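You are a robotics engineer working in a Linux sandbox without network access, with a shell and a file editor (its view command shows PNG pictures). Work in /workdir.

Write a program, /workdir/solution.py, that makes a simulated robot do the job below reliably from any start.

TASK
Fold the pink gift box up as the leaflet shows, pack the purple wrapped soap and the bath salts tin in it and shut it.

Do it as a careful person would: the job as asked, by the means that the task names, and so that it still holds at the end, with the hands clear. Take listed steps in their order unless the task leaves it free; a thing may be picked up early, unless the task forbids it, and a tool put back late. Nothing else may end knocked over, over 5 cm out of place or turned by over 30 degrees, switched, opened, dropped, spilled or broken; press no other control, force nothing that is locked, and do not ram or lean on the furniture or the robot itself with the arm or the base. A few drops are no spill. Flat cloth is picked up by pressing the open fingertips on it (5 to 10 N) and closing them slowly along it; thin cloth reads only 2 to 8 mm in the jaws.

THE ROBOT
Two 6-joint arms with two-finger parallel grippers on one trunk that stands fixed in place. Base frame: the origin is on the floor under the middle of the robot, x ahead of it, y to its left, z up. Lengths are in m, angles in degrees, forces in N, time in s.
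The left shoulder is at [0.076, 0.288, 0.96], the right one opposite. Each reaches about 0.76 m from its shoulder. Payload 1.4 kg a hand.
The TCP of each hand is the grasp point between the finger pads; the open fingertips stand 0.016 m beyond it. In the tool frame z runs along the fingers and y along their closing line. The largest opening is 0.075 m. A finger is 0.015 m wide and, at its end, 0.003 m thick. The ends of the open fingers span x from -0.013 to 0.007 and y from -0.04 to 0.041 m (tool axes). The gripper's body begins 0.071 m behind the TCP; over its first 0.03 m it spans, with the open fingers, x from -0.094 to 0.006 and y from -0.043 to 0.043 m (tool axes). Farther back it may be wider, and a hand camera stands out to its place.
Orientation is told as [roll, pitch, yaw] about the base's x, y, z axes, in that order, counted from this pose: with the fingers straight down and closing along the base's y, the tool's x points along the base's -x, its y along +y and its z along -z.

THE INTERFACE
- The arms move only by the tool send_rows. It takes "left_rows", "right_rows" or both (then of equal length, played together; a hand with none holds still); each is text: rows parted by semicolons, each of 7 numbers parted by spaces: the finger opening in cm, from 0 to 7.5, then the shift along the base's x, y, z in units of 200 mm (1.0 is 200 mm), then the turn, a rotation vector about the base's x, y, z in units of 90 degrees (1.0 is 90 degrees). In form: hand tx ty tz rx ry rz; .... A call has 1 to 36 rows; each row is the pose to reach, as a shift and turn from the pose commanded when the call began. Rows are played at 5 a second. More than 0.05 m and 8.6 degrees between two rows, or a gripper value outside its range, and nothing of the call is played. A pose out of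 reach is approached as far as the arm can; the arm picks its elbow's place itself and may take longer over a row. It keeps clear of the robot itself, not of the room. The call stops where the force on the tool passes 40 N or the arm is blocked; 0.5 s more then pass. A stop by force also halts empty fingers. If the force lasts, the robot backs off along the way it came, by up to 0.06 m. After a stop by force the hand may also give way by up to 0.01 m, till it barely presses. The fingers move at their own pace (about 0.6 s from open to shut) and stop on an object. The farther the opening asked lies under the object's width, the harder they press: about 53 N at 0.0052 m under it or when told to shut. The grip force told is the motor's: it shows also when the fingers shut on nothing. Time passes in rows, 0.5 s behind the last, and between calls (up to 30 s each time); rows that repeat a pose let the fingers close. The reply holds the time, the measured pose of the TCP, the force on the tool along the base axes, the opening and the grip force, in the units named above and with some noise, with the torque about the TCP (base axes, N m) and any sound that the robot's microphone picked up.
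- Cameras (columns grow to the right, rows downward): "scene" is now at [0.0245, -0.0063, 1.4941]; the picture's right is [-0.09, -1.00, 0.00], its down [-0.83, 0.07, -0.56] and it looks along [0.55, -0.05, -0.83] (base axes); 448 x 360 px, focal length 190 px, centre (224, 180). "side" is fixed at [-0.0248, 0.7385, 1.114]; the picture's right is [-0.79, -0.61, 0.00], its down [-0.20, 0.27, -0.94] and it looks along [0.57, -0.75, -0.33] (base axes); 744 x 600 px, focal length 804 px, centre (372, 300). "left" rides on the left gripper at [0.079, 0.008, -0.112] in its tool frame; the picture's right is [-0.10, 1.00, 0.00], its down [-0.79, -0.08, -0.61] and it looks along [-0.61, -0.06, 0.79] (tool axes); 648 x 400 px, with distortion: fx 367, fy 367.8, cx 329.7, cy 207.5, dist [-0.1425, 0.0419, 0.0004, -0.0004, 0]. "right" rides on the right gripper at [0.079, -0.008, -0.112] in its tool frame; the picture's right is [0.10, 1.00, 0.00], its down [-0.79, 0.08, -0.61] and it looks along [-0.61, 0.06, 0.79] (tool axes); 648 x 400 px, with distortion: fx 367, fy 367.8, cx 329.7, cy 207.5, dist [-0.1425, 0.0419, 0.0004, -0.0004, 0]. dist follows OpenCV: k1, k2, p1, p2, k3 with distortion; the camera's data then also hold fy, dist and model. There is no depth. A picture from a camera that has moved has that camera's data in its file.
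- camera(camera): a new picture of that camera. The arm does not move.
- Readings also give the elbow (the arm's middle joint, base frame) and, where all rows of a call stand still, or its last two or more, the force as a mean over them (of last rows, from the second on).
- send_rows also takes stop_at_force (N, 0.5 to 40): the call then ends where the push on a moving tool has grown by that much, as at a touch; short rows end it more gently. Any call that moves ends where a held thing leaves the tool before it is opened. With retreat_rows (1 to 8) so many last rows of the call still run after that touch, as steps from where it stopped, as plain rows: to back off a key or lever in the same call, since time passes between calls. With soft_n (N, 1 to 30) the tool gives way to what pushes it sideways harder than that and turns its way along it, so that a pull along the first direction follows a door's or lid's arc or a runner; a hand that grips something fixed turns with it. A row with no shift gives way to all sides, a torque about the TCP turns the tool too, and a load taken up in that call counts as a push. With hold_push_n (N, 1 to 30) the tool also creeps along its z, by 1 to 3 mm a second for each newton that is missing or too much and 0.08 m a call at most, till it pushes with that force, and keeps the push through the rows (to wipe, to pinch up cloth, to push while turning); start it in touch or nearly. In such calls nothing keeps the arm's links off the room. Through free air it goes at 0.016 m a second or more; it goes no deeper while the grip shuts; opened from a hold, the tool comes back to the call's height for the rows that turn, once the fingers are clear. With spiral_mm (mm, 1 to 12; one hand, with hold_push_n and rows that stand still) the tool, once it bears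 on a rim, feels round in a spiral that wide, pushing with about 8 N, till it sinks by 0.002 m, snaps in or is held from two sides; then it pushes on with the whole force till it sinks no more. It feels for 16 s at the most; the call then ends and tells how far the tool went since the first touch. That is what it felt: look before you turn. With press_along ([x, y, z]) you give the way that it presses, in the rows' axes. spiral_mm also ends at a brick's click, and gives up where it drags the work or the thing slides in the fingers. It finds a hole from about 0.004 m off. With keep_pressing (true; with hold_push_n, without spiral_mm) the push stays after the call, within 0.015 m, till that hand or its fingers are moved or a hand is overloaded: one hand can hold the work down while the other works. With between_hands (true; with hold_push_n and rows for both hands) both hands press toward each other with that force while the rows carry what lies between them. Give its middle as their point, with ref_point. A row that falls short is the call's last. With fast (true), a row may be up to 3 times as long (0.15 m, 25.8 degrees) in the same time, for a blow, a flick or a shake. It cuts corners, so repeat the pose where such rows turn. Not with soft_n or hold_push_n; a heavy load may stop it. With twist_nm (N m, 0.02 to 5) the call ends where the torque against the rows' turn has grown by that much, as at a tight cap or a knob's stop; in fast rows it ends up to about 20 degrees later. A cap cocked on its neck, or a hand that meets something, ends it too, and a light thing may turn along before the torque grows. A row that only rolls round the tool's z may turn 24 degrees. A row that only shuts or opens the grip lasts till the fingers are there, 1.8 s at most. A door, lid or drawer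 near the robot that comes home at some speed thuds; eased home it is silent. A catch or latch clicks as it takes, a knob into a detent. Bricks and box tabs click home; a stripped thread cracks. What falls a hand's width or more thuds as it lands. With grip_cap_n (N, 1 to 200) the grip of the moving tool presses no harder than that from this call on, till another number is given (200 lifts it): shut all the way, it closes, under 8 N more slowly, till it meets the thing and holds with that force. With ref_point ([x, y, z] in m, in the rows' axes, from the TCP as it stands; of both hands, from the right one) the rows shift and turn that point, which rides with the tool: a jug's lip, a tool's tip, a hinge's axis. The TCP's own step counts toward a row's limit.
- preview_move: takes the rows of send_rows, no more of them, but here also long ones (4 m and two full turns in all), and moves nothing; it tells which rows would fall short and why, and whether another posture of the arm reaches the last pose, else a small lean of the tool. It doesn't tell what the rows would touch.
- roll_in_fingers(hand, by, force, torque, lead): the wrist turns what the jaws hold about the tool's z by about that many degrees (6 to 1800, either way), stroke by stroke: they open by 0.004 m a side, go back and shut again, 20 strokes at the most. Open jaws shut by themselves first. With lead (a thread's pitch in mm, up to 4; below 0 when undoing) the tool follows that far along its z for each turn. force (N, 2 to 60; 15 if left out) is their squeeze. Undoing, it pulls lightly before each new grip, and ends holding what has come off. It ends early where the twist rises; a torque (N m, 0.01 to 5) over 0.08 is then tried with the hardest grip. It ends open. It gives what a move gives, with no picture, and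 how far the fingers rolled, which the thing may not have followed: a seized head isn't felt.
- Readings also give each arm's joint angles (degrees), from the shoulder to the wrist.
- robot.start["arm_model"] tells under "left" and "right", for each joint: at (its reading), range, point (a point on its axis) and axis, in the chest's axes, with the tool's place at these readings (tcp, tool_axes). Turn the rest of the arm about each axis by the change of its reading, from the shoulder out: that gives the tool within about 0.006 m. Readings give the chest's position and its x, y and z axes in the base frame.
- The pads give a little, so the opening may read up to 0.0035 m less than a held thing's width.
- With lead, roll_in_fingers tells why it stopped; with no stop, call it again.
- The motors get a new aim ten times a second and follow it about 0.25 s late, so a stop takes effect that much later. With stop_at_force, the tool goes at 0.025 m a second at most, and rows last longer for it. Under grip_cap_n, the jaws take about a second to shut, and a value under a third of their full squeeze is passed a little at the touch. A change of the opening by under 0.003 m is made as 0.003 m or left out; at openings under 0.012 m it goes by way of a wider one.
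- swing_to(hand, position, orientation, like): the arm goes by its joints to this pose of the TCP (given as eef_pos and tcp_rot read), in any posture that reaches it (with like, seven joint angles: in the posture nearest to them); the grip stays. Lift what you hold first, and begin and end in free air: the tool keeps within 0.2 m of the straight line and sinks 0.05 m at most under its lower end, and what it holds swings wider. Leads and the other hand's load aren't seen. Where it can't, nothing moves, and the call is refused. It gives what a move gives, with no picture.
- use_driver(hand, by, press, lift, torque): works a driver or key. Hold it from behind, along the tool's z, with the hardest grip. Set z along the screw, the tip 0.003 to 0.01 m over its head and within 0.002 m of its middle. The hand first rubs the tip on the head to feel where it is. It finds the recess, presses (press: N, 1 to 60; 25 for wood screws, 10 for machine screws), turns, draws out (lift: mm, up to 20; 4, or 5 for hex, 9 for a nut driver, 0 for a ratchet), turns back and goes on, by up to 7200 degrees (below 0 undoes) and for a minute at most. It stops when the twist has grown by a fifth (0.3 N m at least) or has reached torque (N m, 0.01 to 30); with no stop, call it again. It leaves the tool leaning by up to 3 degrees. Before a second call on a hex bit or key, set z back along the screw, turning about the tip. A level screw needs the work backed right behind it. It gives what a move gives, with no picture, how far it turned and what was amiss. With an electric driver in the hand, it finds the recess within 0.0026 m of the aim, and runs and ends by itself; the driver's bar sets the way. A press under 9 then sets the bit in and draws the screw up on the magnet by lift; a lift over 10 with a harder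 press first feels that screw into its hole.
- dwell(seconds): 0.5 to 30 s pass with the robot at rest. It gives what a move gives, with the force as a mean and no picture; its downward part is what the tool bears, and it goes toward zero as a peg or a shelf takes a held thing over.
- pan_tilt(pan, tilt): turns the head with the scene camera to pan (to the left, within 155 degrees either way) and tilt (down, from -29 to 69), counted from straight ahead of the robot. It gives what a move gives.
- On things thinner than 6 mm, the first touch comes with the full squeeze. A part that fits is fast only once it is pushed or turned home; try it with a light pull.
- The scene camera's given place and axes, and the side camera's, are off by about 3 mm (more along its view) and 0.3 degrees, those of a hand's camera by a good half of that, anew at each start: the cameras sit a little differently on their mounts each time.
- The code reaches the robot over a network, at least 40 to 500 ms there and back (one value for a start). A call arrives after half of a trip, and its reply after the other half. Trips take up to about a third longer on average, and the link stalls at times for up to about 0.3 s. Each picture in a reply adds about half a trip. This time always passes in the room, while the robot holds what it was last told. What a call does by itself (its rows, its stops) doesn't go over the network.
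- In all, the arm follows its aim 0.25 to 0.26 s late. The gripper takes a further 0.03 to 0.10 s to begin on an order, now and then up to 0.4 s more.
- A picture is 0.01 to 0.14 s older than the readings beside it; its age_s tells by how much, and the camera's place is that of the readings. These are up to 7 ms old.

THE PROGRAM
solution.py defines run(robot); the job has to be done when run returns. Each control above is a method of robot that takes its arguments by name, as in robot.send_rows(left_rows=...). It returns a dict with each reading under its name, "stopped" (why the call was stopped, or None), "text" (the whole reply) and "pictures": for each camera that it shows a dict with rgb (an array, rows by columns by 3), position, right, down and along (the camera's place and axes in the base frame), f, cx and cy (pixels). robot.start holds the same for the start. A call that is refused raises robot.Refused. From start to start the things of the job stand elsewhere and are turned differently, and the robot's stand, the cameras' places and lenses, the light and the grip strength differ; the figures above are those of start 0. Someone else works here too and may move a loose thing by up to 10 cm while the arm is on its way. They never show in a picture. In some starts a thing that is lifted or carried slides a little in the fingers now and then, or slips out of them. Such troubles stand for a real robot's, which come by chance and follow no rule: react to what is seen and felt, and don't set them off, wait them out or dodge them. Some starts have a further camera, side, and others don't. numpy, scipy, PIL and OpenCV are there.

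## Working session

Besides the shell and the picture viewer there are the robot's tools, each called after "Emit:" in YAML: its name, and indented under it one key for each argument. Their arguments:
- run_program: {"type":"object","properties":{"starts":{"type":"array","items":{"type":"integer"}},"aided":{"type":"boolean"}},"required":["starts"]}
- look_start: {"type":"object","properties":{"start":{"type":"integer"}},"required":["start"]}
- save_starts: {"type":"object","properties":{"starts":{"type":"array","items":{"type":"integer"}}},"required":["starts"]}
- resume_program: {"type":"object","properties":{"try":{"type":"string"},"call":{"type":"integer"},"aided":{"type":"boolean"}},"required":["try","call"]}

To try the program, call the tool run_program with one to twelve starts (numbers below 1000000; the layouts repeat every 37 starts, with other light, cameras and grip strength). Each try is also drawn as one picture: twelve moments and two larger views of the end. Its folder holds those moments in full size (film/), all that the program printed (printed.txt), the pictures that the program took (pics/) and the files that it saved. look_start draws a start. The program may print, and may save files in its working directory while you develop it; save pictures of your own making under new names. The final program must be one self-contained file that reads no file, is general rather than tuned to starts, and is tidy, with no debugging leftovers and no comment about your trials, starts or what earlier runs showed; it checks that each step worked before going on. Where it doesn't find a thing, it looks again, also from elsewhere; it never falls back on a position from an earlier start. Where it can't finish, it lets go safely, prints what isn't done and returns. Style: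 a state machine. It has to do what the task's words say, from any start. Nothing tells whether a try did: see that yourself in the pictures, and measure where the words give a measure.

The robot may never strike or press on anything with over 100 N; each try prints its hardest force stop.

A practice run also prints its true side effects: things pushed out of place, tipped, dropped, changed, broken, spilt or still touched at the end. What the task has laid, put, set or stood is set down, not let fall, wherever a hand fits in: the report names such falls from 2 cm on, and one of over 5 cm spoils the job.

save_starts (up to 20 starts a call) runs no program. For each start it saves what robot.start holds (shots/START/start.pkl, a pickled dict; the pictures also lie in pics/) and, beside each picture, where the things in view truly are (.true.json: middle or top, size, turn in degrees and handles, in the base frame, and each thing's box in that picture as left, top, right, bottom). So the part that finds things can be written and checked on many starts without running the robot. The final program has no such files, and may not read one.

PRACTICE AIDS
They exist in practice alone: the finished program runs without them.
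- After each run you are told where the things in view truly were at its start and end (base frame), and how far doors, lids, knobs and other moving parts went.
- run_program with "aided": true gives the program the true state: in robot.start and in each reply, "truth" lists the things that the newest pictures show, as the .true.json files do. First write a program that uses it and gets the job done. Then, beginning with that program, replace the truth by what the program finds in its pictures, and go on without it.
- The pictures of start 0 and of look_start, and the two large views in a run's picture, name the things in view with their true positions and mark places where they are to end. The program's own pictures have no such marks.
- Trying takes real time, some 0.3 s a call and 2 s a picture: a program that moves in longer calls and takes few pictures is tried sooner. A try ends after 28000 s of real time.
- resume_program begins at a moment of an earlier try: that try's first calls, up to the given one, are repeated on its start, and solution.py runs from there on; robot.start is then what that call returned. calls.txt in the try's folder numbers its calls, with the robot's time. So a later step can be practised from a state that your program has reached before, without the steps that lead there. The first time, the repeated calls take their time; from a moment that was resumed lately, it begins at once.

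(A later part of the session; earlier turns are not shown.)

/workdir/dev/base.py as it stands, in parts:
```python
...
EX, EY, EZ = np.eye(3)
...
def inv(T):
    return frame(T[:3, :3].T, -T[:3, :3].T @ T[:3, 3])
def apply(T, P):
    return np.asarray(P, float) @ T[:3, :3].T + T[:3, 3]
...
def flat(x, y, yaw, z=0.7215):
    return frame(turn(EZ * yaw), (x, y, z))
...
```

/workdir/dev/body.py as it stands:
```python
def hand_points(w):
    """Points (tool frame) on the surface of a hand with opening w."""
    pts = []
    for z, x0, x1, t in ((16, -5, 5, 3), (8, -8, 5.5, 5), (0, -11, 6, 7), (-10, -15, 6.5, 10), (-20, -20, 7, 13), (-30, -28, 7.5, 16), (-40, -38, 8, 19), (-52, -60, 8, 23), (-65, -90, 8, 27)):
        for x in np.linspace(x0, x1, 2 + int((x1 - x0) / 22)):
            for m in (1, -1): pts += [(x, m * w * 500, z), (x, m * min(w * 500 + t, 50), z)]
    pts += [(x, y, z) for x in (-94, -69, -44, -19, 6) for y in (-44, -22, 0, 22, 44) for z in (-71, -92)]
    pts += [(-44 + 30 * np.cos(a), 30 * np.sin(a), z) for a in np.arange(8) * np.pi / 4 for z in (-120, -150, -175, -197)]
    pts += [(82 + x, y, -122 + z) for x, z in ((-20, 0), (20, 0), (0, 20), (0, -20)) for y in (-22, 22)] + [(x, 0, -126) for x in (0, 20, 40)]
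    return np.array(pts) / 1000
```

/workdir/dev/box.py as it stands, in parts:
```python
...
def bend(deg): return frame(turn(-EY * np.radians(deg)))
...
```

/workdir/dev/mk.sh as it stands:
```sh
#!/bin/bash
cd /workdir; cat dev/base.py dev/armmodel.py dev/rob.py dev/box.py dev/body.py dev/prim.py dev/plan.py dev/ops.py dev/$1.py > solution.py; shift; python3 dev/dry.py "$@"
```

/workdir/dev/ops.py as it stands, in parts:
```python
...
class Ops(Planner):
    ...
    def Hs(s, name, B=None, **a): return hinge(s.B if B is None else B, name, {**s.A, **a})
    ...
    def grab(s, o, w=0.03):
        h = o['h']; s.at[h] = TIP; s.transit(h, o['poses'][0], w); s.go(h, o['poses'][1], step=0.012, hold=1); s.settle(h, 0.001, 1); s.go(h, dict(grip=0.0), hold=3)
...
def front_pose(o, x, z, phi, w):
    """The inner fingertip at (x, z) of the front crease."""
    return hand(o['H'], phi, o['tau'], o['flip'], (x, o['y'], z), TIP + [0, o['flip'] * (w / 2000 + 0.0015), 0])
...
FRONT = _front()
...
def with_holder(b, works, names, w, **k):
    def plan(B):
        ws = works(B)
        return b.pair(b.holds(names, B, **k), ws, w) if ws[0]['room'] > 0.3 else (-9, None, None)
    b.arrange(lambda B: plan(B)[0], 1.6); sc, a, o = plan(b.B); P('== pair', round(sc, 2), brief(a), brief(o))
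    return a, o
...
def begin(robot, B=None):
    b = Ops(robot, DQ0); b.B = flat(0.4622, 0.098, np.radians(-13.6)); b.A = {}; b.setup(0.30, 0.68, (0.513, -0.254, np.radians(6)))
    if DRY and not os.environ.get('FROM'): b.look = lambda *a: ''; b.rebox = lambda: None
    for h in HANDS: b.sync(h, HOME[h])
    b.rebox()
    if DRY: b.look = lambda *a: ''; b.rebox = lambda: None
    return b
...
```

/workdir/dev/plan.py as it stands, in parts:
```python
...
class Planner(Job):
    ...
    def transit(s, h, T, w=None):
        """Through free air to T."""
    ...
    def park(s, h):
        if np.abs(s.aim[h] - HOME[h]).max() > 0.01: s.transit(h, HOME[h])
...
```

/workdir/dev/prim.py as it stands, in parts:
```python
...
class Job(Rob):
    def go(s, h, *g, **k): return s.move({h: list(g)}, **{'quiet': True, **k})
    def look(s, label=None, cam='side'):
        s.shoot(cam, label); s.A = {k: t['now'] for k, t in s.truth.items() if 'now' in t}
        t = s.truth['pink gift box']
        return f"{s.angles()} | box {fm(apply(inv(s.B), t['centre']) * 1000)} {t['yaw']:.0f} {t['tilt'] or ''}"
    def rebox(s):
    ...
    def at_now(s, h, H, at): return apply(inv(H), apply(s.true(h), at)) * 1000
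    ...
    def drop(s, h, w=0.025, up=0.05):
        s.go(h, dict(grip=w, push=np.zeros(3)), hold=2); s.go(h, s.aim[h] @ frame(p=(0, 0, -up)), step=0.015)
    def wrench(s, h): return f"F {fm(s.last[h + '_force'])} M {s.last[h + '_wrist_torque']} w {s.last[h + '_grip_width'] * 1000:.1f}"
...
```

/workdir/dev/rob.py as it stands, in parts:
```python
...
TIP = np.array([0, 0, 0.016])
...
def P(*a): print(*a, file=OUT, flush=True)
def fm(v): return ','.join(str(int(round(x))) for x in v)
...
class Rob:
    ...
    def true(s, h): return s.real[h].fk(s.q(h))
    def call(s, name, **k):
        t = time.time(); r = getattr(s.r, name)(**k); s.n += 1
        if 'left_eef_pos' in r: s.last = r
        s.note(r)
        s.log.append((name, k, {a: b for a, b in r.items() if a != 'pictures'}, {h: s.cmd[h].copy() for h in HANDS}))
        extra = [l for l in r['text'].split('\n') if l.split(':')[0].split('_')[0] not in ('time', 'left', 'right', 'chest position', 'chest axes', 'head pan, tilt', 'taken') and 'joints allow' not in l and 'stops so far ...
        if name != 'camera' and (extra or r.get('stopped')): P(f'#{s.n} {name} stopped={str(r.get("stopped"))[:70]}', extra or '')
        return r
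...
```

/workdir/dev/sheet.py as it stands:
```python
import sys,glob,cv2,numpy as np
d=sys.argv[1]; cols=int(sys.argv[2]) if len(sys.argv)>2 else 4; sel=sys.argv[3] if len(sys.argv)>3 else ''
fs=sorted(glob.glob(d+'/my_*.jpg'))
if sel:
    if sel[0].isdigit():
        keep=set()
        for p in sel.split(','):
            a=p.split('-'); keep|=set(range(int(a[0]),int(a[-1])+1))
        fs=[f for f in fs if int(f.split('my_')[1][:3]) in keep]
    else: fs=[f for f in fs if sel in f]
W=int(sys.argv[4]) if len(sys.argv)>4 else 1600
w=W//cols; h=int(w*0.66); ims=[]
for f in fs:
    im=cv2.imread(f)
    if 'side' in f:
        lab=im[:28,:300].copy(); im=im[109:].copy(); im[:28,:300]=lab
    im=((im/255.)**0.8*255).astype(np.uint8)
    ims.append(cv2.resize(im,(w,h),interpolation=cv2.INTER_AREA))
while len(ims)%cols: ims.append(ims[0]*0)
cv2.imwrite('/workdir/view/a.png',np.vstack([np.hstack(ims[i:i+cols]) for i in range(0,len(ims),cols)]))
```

```bash
cd /workdir/dev; cat ops.py e24.py
```

```text
SIDES = ('left side', 'right side')
def back_off(T, d): return T @ frame(p=(0, 0, -d / 1000))
def product(**k):
    return [dict(zip(k, v)) for v in itertools.product(*k.values())]
import itertools
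def pluck_pose(H, L, d, y, flip, tau, a, w=None, z=0):
    e = (L - 1.5j) * np.exp(1j * np.radians(a)) + d - 1.5j; w = abs(e) if w is None else w
    return hand(H, 90 + np.degrees(np.angle(e)), tau, flip, (-d, y, 1.5 + z), TIP + [0, flip * w / 2000, 0]), w
class Ops(Planner):
    def setup(s, edge, leaflet, tray):
        s.edge = edge; s.table = slab(np.eye(4), (edge, -1, 0.66), (1.2, 1, TABLE))
        s.things = [slab(np.eye(4), (leaflet, -0.15, TABLE), (leaflet + 0.2, 0.25, 0.98)), slab(flat(*tray, TABLE), (-0.095, -0.07, 0), (0.095, 0.07, 0.025))]
    def Hs(s, name, B=None, **a): return hinge(s.B if B is None else B, name, {**s.A, **a})
    def others(s, skip, B=None): return panel_slabs(s.B if B is None else B, s.A, skip)
    def plucks(s, name, L, ys, B=None, tops=(55, 45, 35)):
        H = s.Hs(name, B); d = min(18, 69 - L); opts = product(h=HANDS, flip=(1, -1), tau=(-30, -15, 0, 15, 30), y=ys, top=tops)
        for o in opts:
            p = lambda a, z=0: pluck_pose(H, L, d, o['y'], o['flip'], o['tau'], a, z=z)[0]
            o.update(poses=[p(0, 40), p(0), p(o['top'] / 2), p(o['top'])], cost=abs(o['tau']) / 100 + (max(tops) - o['top']) / 30 + abs(o['y']) / 500, H=H, L=L, d=d)
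        return s.rank(opts, 0.07, s.others(family(name) | {PANELS[name][0]}, B))
    def pluck(s, o, cap=11, down=18, under=8):
        h, flip, W = o['h'], o['flip'], o['L'] + o['d'] + 5
        pose = lambda a, w=None, z=0: pluck_pose(o['H'], o['L'], o['d'], o['y'], flip, o['tau'], a, w, z)
        tips = lambda: [s.at_now(h, o['H'], TIP + [0, m * flip * s.last[h + '_grip_width'] / 2, 0]).round(1) for m in (1, -1)]
        s.transit(h, pose(0, W, 40)[0], W / 1000); s.go(h, pose(0, W, 8)[0], hold=1); s.settle(h, n=2)
        s.at[h] = TIP + [0, flip * 0.012, 0]
        s.go(h, pose(0, W)[0], dict(push=-down * EZ), step=0.004); P('down', *tips())
        T, w = pose(0)
        s.go(h, dict(T=T, grip=(w - under) / 1000), hold=5, grip_cap_n=cap); P('squeeze', *tips(), s.last[h + '_grip_force'])
        s.at[h] = TIP + [0, flip * w / 2000, 0]
        s.go(h, *[dict(T=pose(a)[0], grip=(pose(a)[1] - under) / 1000) for a in np.arange(5, o['top'] + 1, 5)], step=0.02, astep=8, hold=2)
        P('lift', *tips(), s.last[h + '_grip_force'], s.look('lift'))
        T, w = pose(o['top'] * 0.6, W)
        s.go(h, dict(T=T, grip=W / 1000), dict(push=0 * EZ), hold=1, grip_cap_n=200); s.go(h, frame(p=EZ * 0.05) @ s.aim[h]); P('free', s.look())
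    def swings(s, name, L, ys, top, B=None, taus=range(-45, 46, 15), grip=20):
        H = s.Hs(name, B); a0 = s.A.get(name, 0); opts = product(h=HANDS, flip=(1, -1), tau=taus, y=ys, more=(10, 30) if a0 > 50 else (30, 40), last=(110, 122, 134))
        for o in opts:
            phi = min(max(a0 + o['more'], 50), o['last']); p = lambda a, at=None: hand(H, a, o['tau'], o['flip'], polar(L - grip, a if at is None else at, o['y']))
            o.update(poses=[back_off(p(phi, a0), 45), p(phi, a0), *map(p, np.linspace(phi, o['last'], 3))], cost=abs(o['tau']) / 150 + abs(o['y']) / 500 + (phi - a0) / 150 + (134 - o['last']) / 60, H=H, L=L, phi=phi, a0=a0, rg=L - grip)
        return s.rank(opts, 0.025, s.others(family(name) | {PANELS[name][0]}, B))
    def take(s, o):
        assert o['room'] > -0.3
        h, H, a0, phi, flip, L = (o[k] for k in ('h', 'H', 'a0', 'phi', 'flip', 'L')); rg = o['rg']; s.at[h] = TIP
        pose = lambda a, w: hand(H, phi, o['tau'], flip, polar(rg, a, o['y'], 1.5), TIP + [0, flip * w / 2, 0])
        need = lambda a: ((L - rg) * np.sin(np.radians(phi - a)) + 3) / 1000
        T = pose(a0, need(a0)); s.transit(h, back_off(T, 50), need(a0) + 0.028); s.go(h, T, step=0.012)
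        s.go(h, dict(grip=need(a0) + 0.002), hold=1)
        s.go(h, *[dict(T=pose(a, need(a)), grip=need(a) if a < phi else 0.0) for a in np.linspace(a0, phi, 4)[1:]], step=0.004, hold=3)
        s.G = inv(H @ bend(phi)) @ pose(phi, 0.003)
        if s.last['stopped']: s.go(h, dict(T=pose(phi, 0.003), grip=0.0), step=0.004, hold=3)
    def holds(s, names=SIDES, B=None, upright=False, tilt=None):
        opts = product(name=names, h=HANDS, flip=(1, -1), tau=(-40, -20, 0, 20, 40), y=(-30, -10, 10, 30))
        for o in opts:
            a = s.A[o['name']]; phi = 89 if upright else a; T, U = (hand(s.Hs(o['name'], B), phi, o['tau'], o['flip'], polar(30, at, o['y'])) for at in (a, phi))
            K = s.Hs(tilt[0], B) if tilt else np.eye(4)
            o.update(poses=[back_off(T, 45), T, K @ bend(-tilt[1] if tilt else 0) @ inv(K) @ U, U], cost=abs(o['tau']) / 200)
        return s.rank(opts, 0.03, s.others(SIDES, B))
    def grab(s, o, w=0.03):
        h = o['h']; s.at[h] = TIP; s.transit(h, o['poses'][0], w); s.go(h, o['poses'][1], step=0.012, hold=1); s.settle(h, 0.001, 1); s.go(h, dict(grip=0.0), hold=3)
    def rolls(s, name, r, y, top, B=None):
        """Grasps from along the crease."""
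        H = s.Hs(name, B); a0 = s.A.get(name, 0); up = np.sign(H[2, 1]); opts = product(h=HANDS, flip=(1, -1), tau=(60, 75, 90, 100), top=(top,))
        for o in opts:
            p = lambda a: hand(H, a, up * o['tau'], o['flip'], polar(r, a, up * y))
            o.update(poses=[back_off(p(a0), 40), *map(p, np.linspace(a0, o['top'], 6))], cost=abs(o['tau'] - 85) / 100 + (top - o['top']) / 100, H=H, G=inv(H @ bend(a0)) @ p(a0))
        return s.rank(opts, 0.02, s.others(family(name) | {PANELS[name][0]}, B))
    def fronts(s, B=None):
        H = s.Hs('front wall', B); opts = product(h=HANDS, flip=(1, -1), tau=(-30, -15, 0, 15, 30), y=(-30, 0, 30))
        for o in opts:
            o.update(H=H); o.update(poses=[front_pose(o, *k[:4]) for k in FRONT[::3] + FRONT[-1:]], cost=abs(o['tau']) / 100 + abs(o['y']) / 300)
        return s.rank(opts, 0.04, s.others(family('front wall') | {'base', 'left front ear', 'right front ear'}, B))
    def fits(s, B):
        P = np.vstack([place(B @ folded(k, s.A), np.c_[np.vstack([v[3], (v[3] + np.roll(v[3], 1, 0)) / 2]), np.zeros(2 * len(v[3]))] / 1000) for k, v in PANELS.items()])
        return min(slab_gap(b, P).min() for b in s.things + [TRUNK]) > 0.012 and P[:4, 0].min() > s.edge - 0.01
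    def carriers(s, goal):
        opts = product(name=[n for n in SIDES if s.A.get(n, 0) > 60], h=HANDS, flip=(1, -1), tau=range(-40, 41, 20), y=(0,))
        for o in opts:
            a = s.A[o['name']]; T, U = (hand(s.Hs(o['name'], B), a, o['tau'], o['flip'], polar(30, a, o['y'])) for B in (s.B, goal))
            o.update(poses=[back_off(T, 45), T, U, back_off(U, 45)], cost=abs(o['tau']) / 150 + abs(o['y']) / 300)
        return s.rank(opts, 0.03)
    def arrange(s, rate, good=0.8):
        """Moves the box to a place where rate(pose) is good."""
        best = (rate(s.B) + 0.15, None, None); yaw = np.arctan2(s.B[1, 0], s.B[0, 0])
        goals = [flat(x, y, yaw + np.radians(a)) for x in np.arange(0.32, 0.51, 0.045) for y in np.arange(-0.05, 0.26, 0.05) for a in range(-60, 61, 15)]
        far = lambda B: np.linalg.norm(gap(B, s.B) * [1, 1, 1, 0.2, 0.2, 0.2])
        for B in sorted(goals, key=far):
            if best[0] >= good: break
            if not s.fits(B): continue
            score = rate(B)
            if score > best[0]:
                o = s.carriers(B)[0]
                if o['room'] > 0.3: best = (score, B, o)
        score, B, o = best
        if B is not None:
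            P('== arrange', round(score, 2), B[:2, 3].round(3), np.degrees(np.arctan2(B[1, 0], B[0, 0])).round(), brief(o))
            s.park(OTHER[o['h']]); s.grab(o); s.carry(o['h'], B); s.drop(o['h']); s.rebox()
    def strokes(s, name, L, ys, top, B=None, leans=(42, 35, 28)):
        H = s.Hs(name, B); a0 = s.A.get(name, 0); d = min(52, 67.5 - L * np.cos(np.radians(a0))); opts = product(h=HANDS, flip=(1, -1), tau=(-30, -15, 0, 15, 30), y=ys, lean=leans)
        for o in opts:
            o.update(H=H, L=L, d=d, a0=a0, top=top); o['path'] = path = stroke_path(L, d, a0, top, o['lean']); o['top'] = path[-1][0]
            o.update(poses=[pinned(o, *path[0][1:], 30 + L * np.sin(np.radians(a0)))] + [pinned(o, *path[i][1:]) for i in (0, len(path) // 2, -1)], cost=abs(o['tau']) / 100 + (top - o['top']) / 25 + (o['lean'] != 35) / 20 + abs(o['y']) / 500)
        return s.rank(opts, 0.07, s.others(family(name) | {PANELS[name][0]}, B))
    def stroke(s, o, cap=12, down=18, wait=0, trace=False):
        assert o['room'] > 0
        h, flip, path = o['h'], o['flip'], o['path']; W = min(74.5, path[0][2] + 7); lean = path[0][1]; clear = 30 + o['L'] * np.sin(np.radians(o['a0']))
        tips = lambda: [s.at_now(h, o['H'], TIP + [0, m * flip * s.last[h + '_grip_width'] / 2, 0]).round(1) for m in (1, -1)]
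        s.transit(h, pinned(o, lean, W, clear), W / 1000); s.go(h, pinned(o, lean, W, 8), hold=1, step=0.015); s.settle(h, n=2)
        s.at[h] = TIP + [0, flip * 0.012, 0]
        s.go(h, pinned(o, lean, W), dict(push=-down * EZ), step=0.004); P('down', *tips())
        under = 8 if o['top'] < 96 else 0
        s.go(h, dict(T=pinned(o, lean, path[0][2]), grip=(path[0][2] - under) / 1000), hold=4, grip_cap_n=cap if o['top'] < 96 else 200); P('squeeze', *tips(), s.last[h + '_grip_force'])
        for part in np.array_split(np.array(path[1:]), 4 if trace else 1):
            s.at[h] = TIP + [0, flip * part[:, 2].mean() / 2000, 0]
            s.go(h, *[dict(T=pinned(o, l, w), grip=(w - under * (a < 100)) / 1000) for a, l, w in part], step=0.02, astep=8, hold=2)
            P('lift', part[-1].round(1), *tips(), s.last[h + '_grip_width'], s.last[h + '_grip_force'], s.look('lift'))
        if wait: s.call('dwell', seconds=wait)
        l = path[-1][1]; w = path[-1][2]
        s.go(h, *[dict(T=pinned(o, l + (min(l, 12) - l) * t, w + (74 - w) * t), grip=(w + (74 - w) * t) / 1000) for t in np.linspace(0, 1, 9)[1:]], dict(push=0 * EZ), hold=1, grip_cap_n=200)
        s.go(h, frame(p=EZ * 0.06) @ s.aim[h]); P('free', s.look())
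def front_pose(o, x, z, phi, w):
    """The inner fingertip at (x, z) of the front crease."""
    return hand(o['H'], phi, o['tau'], o['flip'], (x, o['y'], z), TIP + [0, o['flip'] * (w / 2000 + 0.0015), 0])
def _front():
    way = lambda a: np.exp(1j * np.radians(a)); keys = [(135, 40, 55, 0, 0), (115, 14, 55, 0, 0), (88, 8, 55, 0, 0)]
    for a in (15, 30, 45, 60, 75, 90):
        p = (90 - 3j) * way(a); keys.append((p.real, p.imag, 55 + 35 * max(0, a - 30) / 60, 0, 2.2j * way(a)))
    for g, w in ((15, 20), (30, 40), (45, 55), (60, 55), (75, 55), (90, 55), (105, 50), (120, 43), (135, 35), (150, 25), (165, 16), (180, 7)):
        p = 51.1j + 6.7 * way(90 + g / 2) + (36 - 3j) * way(90 + g); F = 5j * way(90 + g)
        keys.append((p.real, p.imag, 90, w, F if g < 100 else 1j * F.imag))
    return keys
FRONT = _front()
def pinned(o, lean, w, z=0):
    """The hand with one fingertip on the parent panel, o['d'] behind the crease."""
    return hand(o['H'], 90 + lean, o['tau'], o['flip'], (-o['d'], o['y'], 1.5 + z), TIP + [0, o['flip'] * w / 2000, 0])
def stroke_path(L, d, a0, top, most):
    """Flap angle, hand lean and opening along a stroke. The flap's edge sticks to the pad until it stands upright."""
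    corner = lambda a: (L - 1.5j) * np.exp(1j * np.radians(a)) + d - 1.5j
    first = -np.degrees(np.arcsin(3 / 72)); bite = (corner(a0) * np.exp(-1j * np.radians(first))).imag; path = []
    sticking = lambda a: np.degrees(np.angle(corner(a)) - np.arcsin(min(1, bite / abs(corner(a)))))
    slides = sticking(90) < 25
    if not slides: top = min(top, 95, 24 if a0 < 3 else 95); top = max(a for a in np.arange(a0, top + 1) if sticking(a) <= most)
    for a in np.linspace(a0, top, int((top - a0) / 5) + 2):
        lean = max(sticking(min(a, 90)), min(most, a - 80)) if slides else sticking(a)
        w = (corner(a) * np.exp(-1j * np.radians(lean))).real
        if a > 90 + lean: w = (d * np.sin(np.radians(a)) + 1.5 + 1.5 * np.cos(np.radians(a))) / np.sin(np.radians(a - lean))
        path.append((a, lean, w))
    return path
def with_holder(b, works, names, w, **k):
    def plan(B):
        ws = works(B)
        return b.pair(b.holds(names, B, **k), ws, w) if ws[0]['room'] > 0.3 else (-9, None, None)
    b.arrange(lambda B: plan(B)[0], 1.6); sc, a, o = plan(b.B); P('== pair', round(sc, 2), brief(a), brief(o))
    return a, o
def fold_flap(b, n, L, ys, top=137, wait=15):
    for i in range(8):
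        o = b.strokes(n, L, ys, top)[0]; P('== stroke', brief(o)); b.park(OTHER[o['h']])
        b.stroke(o, wait=wait * (o['top'] > 130)); b.rebox(); guess(b, n, (o['top'] - 12) * 0.58)
        if o['top'] > 130: break
def brief(o): return {k: (round(float(v), 2) if isinstance(v, float) else v) for k, v in o.items() if k not in ('poses', 'path', 'H', 'G', 'L', 'd', 'cost')} if o else None
DRY = __name__ == 'builtins'
def guess(b, name, a):
    if DRY: b.A[name] = a
def begin(robot, B=None):
    b = Ops(robot, DQ0); b.B = flat(0.4622, 0.098, np.radians(-13.6)); b.A = {}; b.setup(0.30, 0.68, (0.513, -0.254, np.radians(6)))
    if DRY and not os.environ.get('FROM'): b.look = lambda *a: ''; b.rebox = lambda: None
    for h in HANDS: b.sync(h, HOME[h])
    b.rebox()
    if DRY: b.look = lambda *a: ''; b.rebox = lambda: None
    return b
import os

def run(robot):
    try: work(robot)
    finally: pickle.dump(LOG, open('log.pkl', 'wb'))
def work(robot):
    b = begin(robot)
    a, o = with_holder(b, b.fronts, ['right side'], 0.055, upright=True, tilt=('back wall', 10)); h, g = o['h'], a['h']; T = a['poses'][-1]
    b.park(h); b.grab(a); b.go(g, dict(T=T, push=-2 * EZ), step=0.005); P('held', b.look('held'))
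    b.transit(h, front_pose(o, 150, 60, 55, 0), 0.0)
    K = b.Hs('back wall'); b.go(g, K @ bend(-10) @ inv(K) @ T, astep=3, hold=1); P('tilted', b.look('tilted'))
    H = o['H']; b.at[h] = TIP
    row = lambda x, z, phi, w, F: dict(T=front_pose(o, x, z, phi, w), grip=w / 1000, push=H[:3, :3] @ [np.real(F), 0, np.imag(F)])
    tip = lambda: b.at_now(h, H, TIP + [0, o['flip'] * (b.last[h + '_grip_width'] / 2 + 0.0015), 0]).round(1)
    b.go(h, *[row(*k) for k in FRONT[:3]], step=0.012); P('under', tip(), b.look('under'))
    b.go(g, T, dict(push=-10 * EZ), astep=3); P('flat', b.look())
    for i, j in ((3, 6), (6, 9), (9, 12), (12, 15), (15, 17), (17, 19), (19, 21)):
        b.go(h, *[row(*k) for k in FRONT[i:j]], step=0.008, hold=1); P(j, np.round(FRONT[j - 1][:2]), tip(), b.look(f'k{j}'), b.wrench(h))
    b.go(h, dict(grip=0.0), hold=4); P('shut', tip(), b.look('shut'), b.wrench(h)); b.call('dwell', seconds=5)
    b.drop(h, 0.03); P('free', b.look('free')); b.drop(g); b.rebox(); b.look('end')
```

```bash
cd /workdir; FROM=035_start0:252 dev/mk.sh e24 -q 2>&1 | tail -5
```

```text
   q right [ 46.  49.  91.  16. 108.  36.]
   q right [ 48.  39.  95.  22. 109.  39.]
   q left [ 14.  58.  68.  53.  88. 108.]
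   q left [ 14.  53.  63.  62.  88. 107.]
rows 213
```

Emit:
resume_program:
  try: "035_start0"
  call: 252
  aided: true

```text
start 0: the program ran to its end; ended at 608 s after 50 calls; force stops 0; side effects: wj gift inner is still touched; picture: runs/037_start0/film.png
truly, at the start (base frame, m): pink gift box middle [0.462, 0.098, 0.721], turned -14.0 degrees; purple wrapped soap middle [0.556, -0.25, 0.734], turned -80.0 degrees; pink gift box inside top [0.463, 0.1, 0.723], turned -14.0 degrees; bath salts tin middle [0.47, -0.258, 0.734], turned -84.0 degrees; pink gift box left side middle [0.358, 0.124, 0.721], turned to -0.0 degrees (shut 90.0, open 0.0); pink gift box left front ear middle [0.335, 0.029, 0.721], turned to -0.0 degrees (shut 90.0, open 0.0); pink gift box front wall middle [0.439, 0.004, 0.721], turned to -0.0 degrees (shut 90.0, open 0.0); pink gift box left back ear middle [0.381, 0.218, 0.721], turned to 0.0 degrees (shut 90.0, open 0.0); pink gift box wall top middle [0.432, -0.024, 0.721], turned to -0.0 degrees (shut 90.0, open 0.0); pink gift box inner wall middle [0.426, -0.052, 0.721], turned to -0.0 degrees (shut 90.0, open 0.0); pink gift box back wall middle [0.485, 0.193, 0.721], turned to -0.0 degrees (shut 90.0, open 0.0); pink gift box right side middle [0.566, 0.073, 0.721], turned to -0.0 degrees (shut 90.0, open 0.0); pink gift box right front ear middle [0.543, -0.021, 0.721], turned to -0.0 degrees (shut 90.0, open 0.0); pink gift box left lid wing middle [0.414, 0.308, 0.721], turned to 0.0 degrees (shut 90.0, open 0.0); pink gift box lid middle [0.507, 0.282, 0.721], turned to 0.0 degrees (shut 90.0, open 0.0); pink gift box right back ear middle [0.589, 0.167, 0.721], turned to 0.0 degrees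 (shut 90.0, open 0.0)
truly, at the end (base frame, m): pink gift box middle [0.452, 0.107, 0.722], turned 5.0 degrees; purple wrapped soap middle [0.556, -0.25, 0.734], turned -80.0 degrees; pink gift box inside top [0.452, 0.108, 0.723], turned 5.0 degrees; bath salts tin middle [0.47, -0.258, 0.734], turned -84.0 degrees; pink gift box left front ear middle [0.403, 0.031, 0.75], turned to 84.7 degrees (shut 90.0, open 0.0); pink gift box inner wall middle [0.458, 0.04, 0.777], turned to 53.3 degrees (shut 90.0, open 0.0); pink gift box wall top middle [0.46, 0.014, 0.77], turned to 53.5 degrees (shut 90.0, open 0.0); pink gift box right side middle [0.536, 0.114, 0.747], turned to 82.8 degrees (shut 90.0, open 0.0); pink gift box front wall middle [0.459, 0.023, 0.744], turned to 62.8 degrees (shut 90.0, open 0.0); pink gift box right back ear middle [0.502, 0.187, 0.75], turned to 75.2 degrees (shut 90.0, open 0.0); pink gift box left side middle [0.368, 0.099, 0.747], turned to 83.2 degrees (shut 90.0, open 0.0); pink gift box right front ear middle [0.514, 0.042, 0.75], turned to 86.7 degrees (shut 90.0, open 0.0); pink gift box back wall middle [0.443, 0.203, 0.722], turned to 0.0 degrees (shut 90.0, open 0.0); pink gift box left back ear middle [0.389, 0.174, 0.75], turned to 80.2 degrees (shut 90.0, open 0.0); pink gift box right lid wing middle [0.531, 0.307, 0.722], turned to 0.3 degrees (shut 90.0, open 0.0); pink gift box lid middle [0.435, 0.295, 0.722], turned to -0.0 degrees (shut 90.0, open 0.0)
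truly, parts that move: pink gift box left side turns from 90 (shut) to 0 (open) degrees: -0 at the start, -0 to 91.6 on the way, 83.2 at the end; pink gift box left front ear turns from 90 (shut) to 0 (open) degrees: -0 at the start, -0 to 109.4 on the way, 84.7 at the end; pink gift box front wall turns from 90 (shut) to 0 (open) degrees: -0 at the start, -1.3 to 90.6 on the way, 62.8 at the end; pink gift box left back ear turns from 90 (shut) to 0 (open) degrees: 0 at the start, 0 to 80.2 on the way, 80.2 at the end; pink gift box wall top turns from 90 (shut) to 0 (open) degrees: -0 at the start, -0 to 86.6 on the way, 53.5 at the end; pink gift box inner wall turns from 90 (shut) to 0 (open) degrees: -0 at the start, -0 to 82.1 on the way, 53.3 at the end; pink gift box back wall turns from 90 (shut) to 0 (open) degrees: -0 at the start, -0.5 to 9.1 on the way, 0 at the end; pink gift box right side turns from 90 (shut) to 0 (open) degrees: -0 at the start, -0 to 89.5 on the way, 82.8 at the end
```

```bash
cd /workdir; R=$(ls -d runs/* | tail -1); echo $R; cat $R/out.txt; python3 dev/sheet.py $R 4
```

```text
runs/037_start0
#1 |l -234,271,206 e -1,-4,-6 F 1,0,-1 w25 | lbe=80 lfe=76 ls=74 rbe=80 rfe=80 rs=67 | -24,-103,0 -40 
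#2 |r -31,-540,209 e 4,1,-3 F 4,0,1 w20 | lbe=80 lfe=76 ls=74 rbe=80 rfe=80 rs=67 | -24,-103,0 -40 
box [  0.4147   0.003  -39.8014] lbe=80 lfe=76 ls=74 rbe=80 rfe=80 rs=67
== arrange 1.7 [0.455 0.1  ] 5.0 {'name': 'left side', 'h': 'left', 'flip': 1, 'tau': -20, 'y': 0, 'room': 1.64, 'score': 0.95}
box [0.4543 0.1    5.1492] lbe=80 lfe=76 ls=75 rbe=80 rfe=80 rs=67
== pair 1.68 {'name': 'right side', 'h': 'left', 'flip': 1, 'tau': 0, 'y': 30, 'room': 1.08, 'score': 1.05} {'h': 'right', 'flip': 1, 'tau': -30, 'y': -30, 'room': 0.98, 'score': 0.63}
held lbe=80 lfe=76 ls=75 rbe=80 rfe=80 rs=90 | box 2,1,0 5 
tilted bw=9 lbe=80 lfe=76 ls=75 rbe=80 rfe=80 rs=89 | box 1,2,11 5 9
under [ 94.1 -30.5   4.4] bw=9 lbe=80 lfe=76 ls=75 rbe=80 rfe=80 rs=90 | box 1,4,11 5 9
flat fw=8 iw=4 lbe=80 lfe=76 ls=75 rbe=80 rfe=80 rs=89 wt=4 | box -2,6,1 5 1
6 [66. 62.] [ 62.  -29.   65.6] fw=38 iw=9 lbe=80 lfe=76 ls=75 rbe=80 rfe=85 rs=89 wt=10 | box -2,6,0 5 1 F 0,-1,-4 M [-0.01, -0.03, 0.03] w 0.0
9 [ 3. 90.] [ -4.9 -30.1  92.3] fw=84 iw=7 lbe=80 lfe=88 ls=74 rbe=80 rfe=89 rs=88 wt=8 | box -2,6,-1 5  F -2,-5,0 M [0.07, -0.02, 0.0] w 0.0
12 [-26.  85.] [-36.4 -31.7  87.1] fw=91 iw=14 lbe=80 lfe=97 ls=75 rbe=80 rfe=91 rs=88 wt=28 | box -2,6,-1 5  F -1,-3,4 M [-0.01, 0.02, 0.06] w 54.8
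15 [-41.  59.] [-48.6 -30.9  61.6] fw=90 iw=14 lbe=80 lfe=109 ls=82 rbe=80 rfe=90 rs=89 wt=65 | box -2,6,-1 5  F -2,-2,4 M [0.14, 0.06, 0.02] w 55.1
17 [-38.  39.] [-47.3 -30.4  46.3] fw=90 iw=14 lbe=80 lfe=108 ls=92 rbe=80 rfe=90 rs=89 wt=87 | box -2,6,-1 5  F -2,-2,8 M [0.13, 0.1, 0.01] w 42.9
19 [-27.  23.] [-32.5 -28.2  44.6] fw=91 iw=45 lbe=80 lfe=105 ls=92 rbe=80 rfe=95 rs=89 wt=70 | box -2,6,-1 5  F -4,-2,14 M [0.0, 0.07, -0.12] w 27.1
21 [-10.  15.] [-17.1 -26.9  41. ] fw=90 iw=80 lbe=80 lfe=92 ls=89 rbe=80 rfe=91 rs=89 wt=83 | box -2,6,-1 5  F -4,-1,13 M [0.13, 0.04, -0.16] w 11.2
shut [-17.  -27.   40.9] fw=90 iw=81 lbe=80 lfe=92 ls=89 rbe=80 rfe=91 rs=89 wt=83 | box -2,6,-1 5  F -4,-2,12 M [0.19, 0.05, -0.13] w 11.2
free fw=63 iw=53 lbe=80 lfe=85 ls=83 rbe=80 rfe=87 rs=89 wt=54 | box -2,6,-1 5 
box [0.452  0.1066 5.0959] fw=63 iw=53 lbe=80 lfe=85 ls=83 rbe=75 rfe=87 rs=83 wt=54
```

View /workdir/view/a.png

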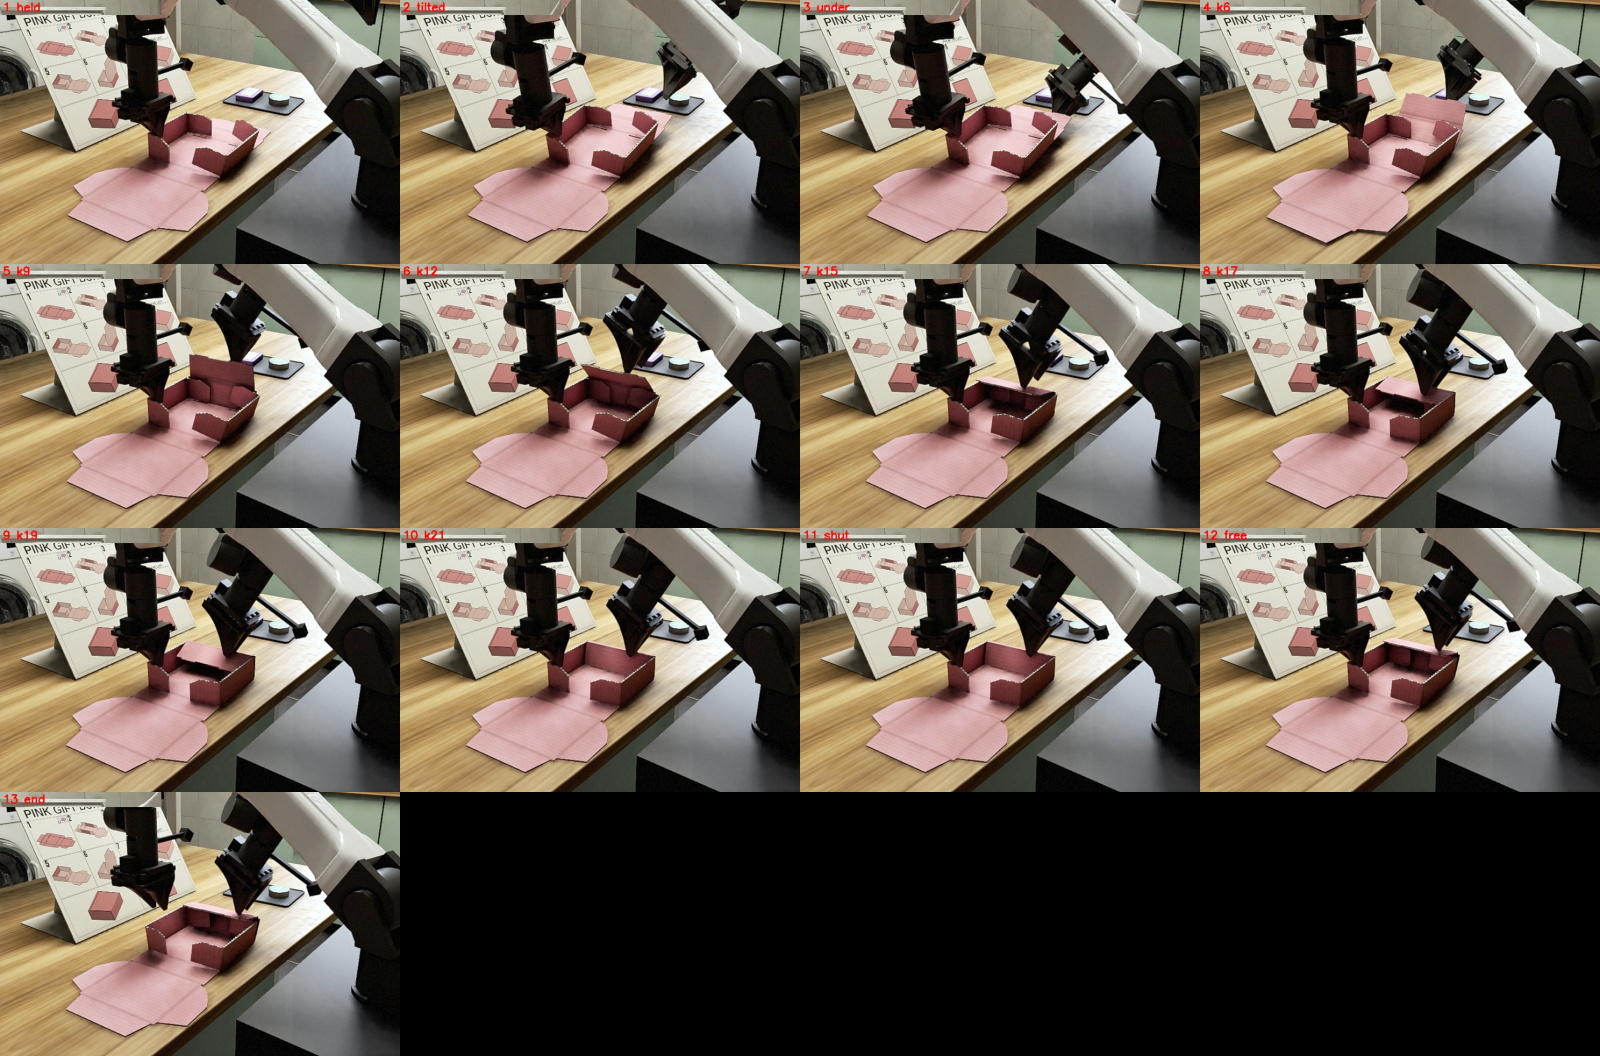

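```bash
cd /workdir; cat > dev/e25.py <<'E'
def work(robot):
    b = begin(robot)
    a, o = with_holder(b, b.fronts, ['right side'], 0.055, upright=True, tilt=('back wall', 10)); h, g = o['h'], a['h']; T = a['poses'][-1]
    b.park(h); b.grab(a); b.go(g, dict(T=T, push=-2 * EZ), step=0.005); P('held', b.look('held')); B0, T0 = b.B, b.true(g)
    b.transit(h, front_pose(o, 150, 60, 55, 0), 0.0)
    K = b.Hs('back wall'); b.go(g, K @ bend(-10) @ inv(K) @ T, astep=3, hold=1); P('tilted', b.look())
    b.at[h] = TIP
    def follow():
        M = b.true(g) @ inv(T0) @ B0; o['H'] = b.Hs('front wall', flat(M[0, 3], M[1, 3], np.arctan2(M[1, 0], M[0, 0]))); P('follow', fm(apply(inv(B0), M[:3, 3]) * 1000))
    row = lambda x, z, phi, w, F: dict(T=front_pose(o, x, z, phi, w), grip=w / 1000, push=o['H'][:3, :3] @ [np.real(F), 0, np.imag(F)])
    tip = lambda: b.at_now(h, o['H'], TIP + [0, o['flip'] * (b.last[h + '_grip_width'] / 2 + 0.0015), 0]).round(1)
    b.go(h, *[row(*k) for k in FRONT[:3]], step=0.012); P('under', tip(), b.look())
    b.go(g, T, dict(push=-10 * EZ), astep=3); P('flat', b.look()); follow()
    for i, j in ((3, 9), (9, 12), (12, 15)):
        b.go(h, *[row(*k) for k in FRONT[i:j]], step=0.008, hold=1); P(j, np.round(FRONT[j - 1][:2]), tip(), b.look(f'k{j}'), b.wrench(h))
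    follow(); down = 6
    for x, z, phi, w, F in FRONT[15:19]:
        for i in range(6):
            b.go(h, row(x, z, phi, min(55, w + 8), -1j * down), step=0.008, hold=1); P(np.round((x, z)), down, tip(), b.look(), b.wrench(h))
            if tip()[2] < z + 4: break
            down += 3
        b.look('k')
    b.go(h, row(-10, 16, 90, 7, -1j * down), step=0.004); P('in', tip(), b.look('in'), b.wrench(h))
    b.go(h, dict(grip=0.0, push=0 * EZ), hold=4); P('shut', tip(), b.look('shut'), b.wrench(h)); b.call('dwell', seconds=2)
    b.drop(h, 0.03); P('free', b.look('free')); b.drop(g); b.rebox(); b.look('end')
E
FROM=035_start0:252 dev/mk.sh e25 -q 2>&1 | tail -1
```

```text
rows 218
```

Emit:
resume_program:
  try: "035_start0"
  call: 252
  aided: true

```text
start 0: the program ran to its end; ended at 611 s after 62 calls; force stops 0; side effects: none; picture: runs/038_start0/film.png
truly, at the start (base frame, m): pink gift box middle [0.462, 0.098, 0.721], turned -14.0 degrees; purple wrapped soap middle [0.556, -0.25, 0.734], turned -80.0 degrees; pink gift box inside top [0.463, 0.1, 0.723], turned -14.0 degrees; bath salts tin middle [0.47, -0.258, 0.734], turned -84.0 degrees; pink gift box left side middle [0.358, 0.124, 0.721], turned to -0.0 degrees (shut 90.0, open 0.0); pink gift box left front ear middle [0.335, 0.029, 0.721], turned to -0.0 degrees (shut 90.0, open 0.0); pink gift box front wall middle [0.439, 0.004, 0.721], turned to -0.0 degrees (shut 90.0, open 0.0); pink gift box left back ear middle [0.381, 0.218, 0.721], turned to 0.0 degrees (shut 90.0, open 0.0); pink gift box wall top middle [0.432, -0.024, 0.721], turned to -0.0 degrees (shut 90.0, open 0.0); pink gift box inner wall middle [0.426, -0.052, 0.721], turned to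 -0.0 degrees (shut 90.0, open 0.0); pink gift box back wall middle [0.485, 0.193, 0.721], turned to -0.0 degrees (shut 90.0, open 0.0); pink gift box right side middle [0.566, 0.073, 0.721], turned to -0.0 degrees (shut 90.0, open 0.0); pink gift box right front ear middle [0.543, -0.021, 0.721], turned to -0.0 degrees (shut 90.0, open 0.0); pink gift box left lid wing middle [0.414, 0.308, 0.721], turned to 0.0 degrees (shut 90.0, open 0.0); pink gift box lid middle [0.507, 0.282, 0.721], turned to 0.0 degrees (shut 90.0, open 0.0); pink gift box right back ear middle [0.589, 0.167, 0.721], turned to 0.0 degrees (shut 90.0, open 0.0)
truly, at the end (base frame, m): pink gift box middle [0.453, 0.105, 0.722], turned 5.0 degrees; purple wrapped soap middle [0.556, -0.25, 0.734], turned -80.0 degrees; pink gift box inside top [0.453, 0.107, 0.723], turned 5.0 degrees; bath salts tin middle [0.47, -0.258, 0.734], turned -84.0 degrees; pink gift box left front ear middle [0.407, 0.032, 0.748], turned to 89.6 degrees (shut 90.0, open 0.0); pink gift box right side middle [0.535, 0.113, 0.747], turned to 89.4 degrees (shut 90.0, open 0.0); pink gift box wall top middle [0.46, 0.037, 0.774], turned to 69.6 degrees (shut 90.0, open 0.0); pink gift box inner wall middle [0.459, 0.041, 0.75], turned to 108.7 degrees (shut 90.0, open 0.0); pink gift box left side middle [0.371, 0.098, 0.747], turned to 88.3 degrees (shut 90.0, open 0.0); pink gift box front wall middle [0.46, 0.034, 0.747], turned to 89.8 degrees (shut 90.0, open 0.0); pink gift box right back ear middle [0.501, 0.188, 0.747], turned to 71.1 degrees (shut 90.0, open 0.0); pink gift box back wall middle [0.444, 0.202, 0.722], turned to 0.0 degrees (shut 90.0, open 0.0); pink gift box left back ear middle [0.393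, 0.173, 0.748], turned to 80.2 degrees (shut 90.0, open 0.0); pink gift box right lid wing middle [0.531, 0.306, 0.722], turned to 0.3 degrees (shut 90.0, open 0.0); pink gift box lid middle [0.436, 0.294, 0.722], turned to -0.0 degrees (shut 90.0, open 0.0); gift box leaflet middle [0.763, 0.05, 0.853], turned -88.0 degrees
truly, parts that move: pink gift box left side turns from 90 (shut) to 0 (open) degrees: -0 at the start, -0 to 91.6 on the way, 88.3 at the end; pink gift box left front ear turns from 90 (shut) to 0 (open) degrees: -0 at the start, -0 to 109.9 on the way, 89.6 at the end; pink gift box front wall turns from 90 (shut) to 0 (open) degrees: -0 at the start, -0.5 to 90.6 on the way, 89.8 at the end; pink gift box left back ear turns from 90 (shut) to 0 (open) degrees: 0 at the start, 0 to 80.2 on the way, 80.2 at the end; pink gift box wall top turns from 90 (shut) to 0 (open) degrees: -0 at the start, -0 to 87.5 on the way, 69.6 at the end; pink gift box inner wall turns from 90 (shut) to 0 (open) degrees: -0 at the start, -0 to 109.2 on the way, 108.7 at the end; pink gift box back wall turns from 90 (shut) to 0 (open) degrees: -0 at the start, -0.6 to 9.4 on the way, 0 at the end; pink gift box right side turns from 90 (shut) to 0 (open) degrees: -0 at the start, -0 to 89.8 on the way, 89.4 at the end
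```

```bash
cd /workdir; R=$(ls -d runs/* | tail -1); echo $R; cat $R/out.txt | tail -n +6; python3 dev/sheet.py $R 4
```

```text
runs/038_start0
== pair 1.7 {'name': 'right side', 'h': 'left', 'flip': 1, 'tau': 0, 'y': 30, 'room': 1.07, 'score': 1.05} {'h': 'right', 'flip': 1, 'tau': -30, 'y': -30, 'room': 1.01, 'score': 0.65}
held lbe=80 lfe=76 ls=75 rbe=80 rfe=80 rs=89 | box 2,0,0 5 
tilted bw=9 lbe=80 lfe=76 ls=75 rbe=80 rfe=80 rs=89 | box 1,3,11 5 9
under [ 93.3 -30.4   5.7] bw=9 lbe=80 lfe=76 ls=75 rbe=80 rfe=80 rs=90 | box 1,4,11 5 9
flat fw=9 iw=4 lbe=80 lfe=76 ls=75 rbe=80 rfe=80 rs=90 wt=5 | box -1,6,1 5 1
follow -5,5,-2
9 [ 3. 90.] [ -2.7 -27.   92.3] fw=86 iw=6 lbe=80 lfe=88 ls=74 rbe=80 rfe=89 rs=89 wt=7 | box -2,6,-1 5  F -2,-4,1 M [0.03, -0.02, 0.01] w 0.0
12 [-26.  85.] [-33.7 -29.2  87.7] fw=91 iw=15 lbe=80 lfe=97 ls=74 rbe=80 rfe=92 rs=89 wt=29 | box -2,6,-1 5  F 1,-3,4 M [-0.04, 0.02, 0.02] w 54.8
15 [-41.  59.] [-46.7 -28.9  60.6] fw=90 iw=14 lbe=80 lfe=110 ls=83 rbe=80 rfe=90 rs=89 wt=67 | box -2,6,-1 5  F -1,-2,4 M [0.14, 0.05, 0.03] w 54.8
follow -6,6,-2
[-41.  49.] 6 [-46.4 -29.1  45.5] fw=90 iw=14 lbe=80 lfe=108 ls=91 rbe=80 rfe=90 rs=89 wt=86 | box -2,6,-1 5  F -1,-2,5 M [0.16, 0.0, 0.02] w 55.1
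[-38.  39.] 6 [-45.4 -29.   44.7] fw=90 iw=13 lbe=80 lfe=107 ls=92 rbe=80 rfe=90 rs=89 wt=88 | box -2,6,-1 5  F -1,-1,8 M [0.18, 0.04, 0.03] w 51.2
[-38.  39.] 9 [-45.3 -29.5  43.5] fw=90 iw=14 lbe=80 lfe=107 ls=92 rbe=80 rfe=90 rs=89 wt=87 | box -2,6,-1 5  F -1,-1,10 M [0.23, 0.0, 0.0] w 50.8
[-38.  39.] 12 [-45.2 -30.2  42.1] fw=90 iw=17 lbe=80 lfe=106 ls=92 rbe=80 rfe=90 rs=89 wt=86 | box -2,6,-1 5  F 0,-1,13 M [0.26, 0.07, 0.0] w 50.8
[-34.  30.] 12 [-43.5 -29.1  40.1] fw=90 iw=22 lbe=80 lfe=105 ls=92 rbe=80 rfe=90 rs=89 wt=84 | box -2,6,-1 5  F -1,-2,15 M [0.15, 0.05, -0.01] w 44.2
[-34.  30.] 15 [-27.9 -48.2  -0.2] fw=88 iw=70 lbe=80 lfe=90 ls=89 rbe=80 rfe=90 rs=89 wt=86 | box -2,6,-1 5  F 2,0,10 M [0.33, -0.02, -0.02] w 42.9
[-27.  23.] 15 [-25.2 -46.4  -0.1] fw=88 iw=70 lbe=80 lfe=90 ls=89 rbe=80 rfe=90 rs=89 wt=86 | box -2,5,-1 6  F 3,3,10 M [0.07, 0.24, -0.06] w 33.0
in [ -6.  -46.1  -0.1] fw=90 iw=109 lbe=80 lfe=90 ls=88 rbe=80 rfe=90 rs=89 wt=71 | box -2,6,-1 5  F 1,2,15 M [-0.02, 0.08, -0.1] w 8.6
shut [ -6.7 -43.3   3.2] fw=90 iw=109 lbe=80 lfe=90 ls=88 rbe=80 rfe=90 rs=89 wt=71 | box -2,6,-1 5  F -1,-1,1 M [0.13, 0.14, -0.06] w 8.6
free fw=90 iw=109 lbe=80 lfe=90 ls=88 rbe=80 rfe=90 rs=89 wt=70 | box -2,5,-1 5 
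box [0.4532 0.1053 5.2532] fw=90 iw=109 lbe=80 lfe=90 ls=88 rbe=71 rfe=90 rs=89 wt=70
```

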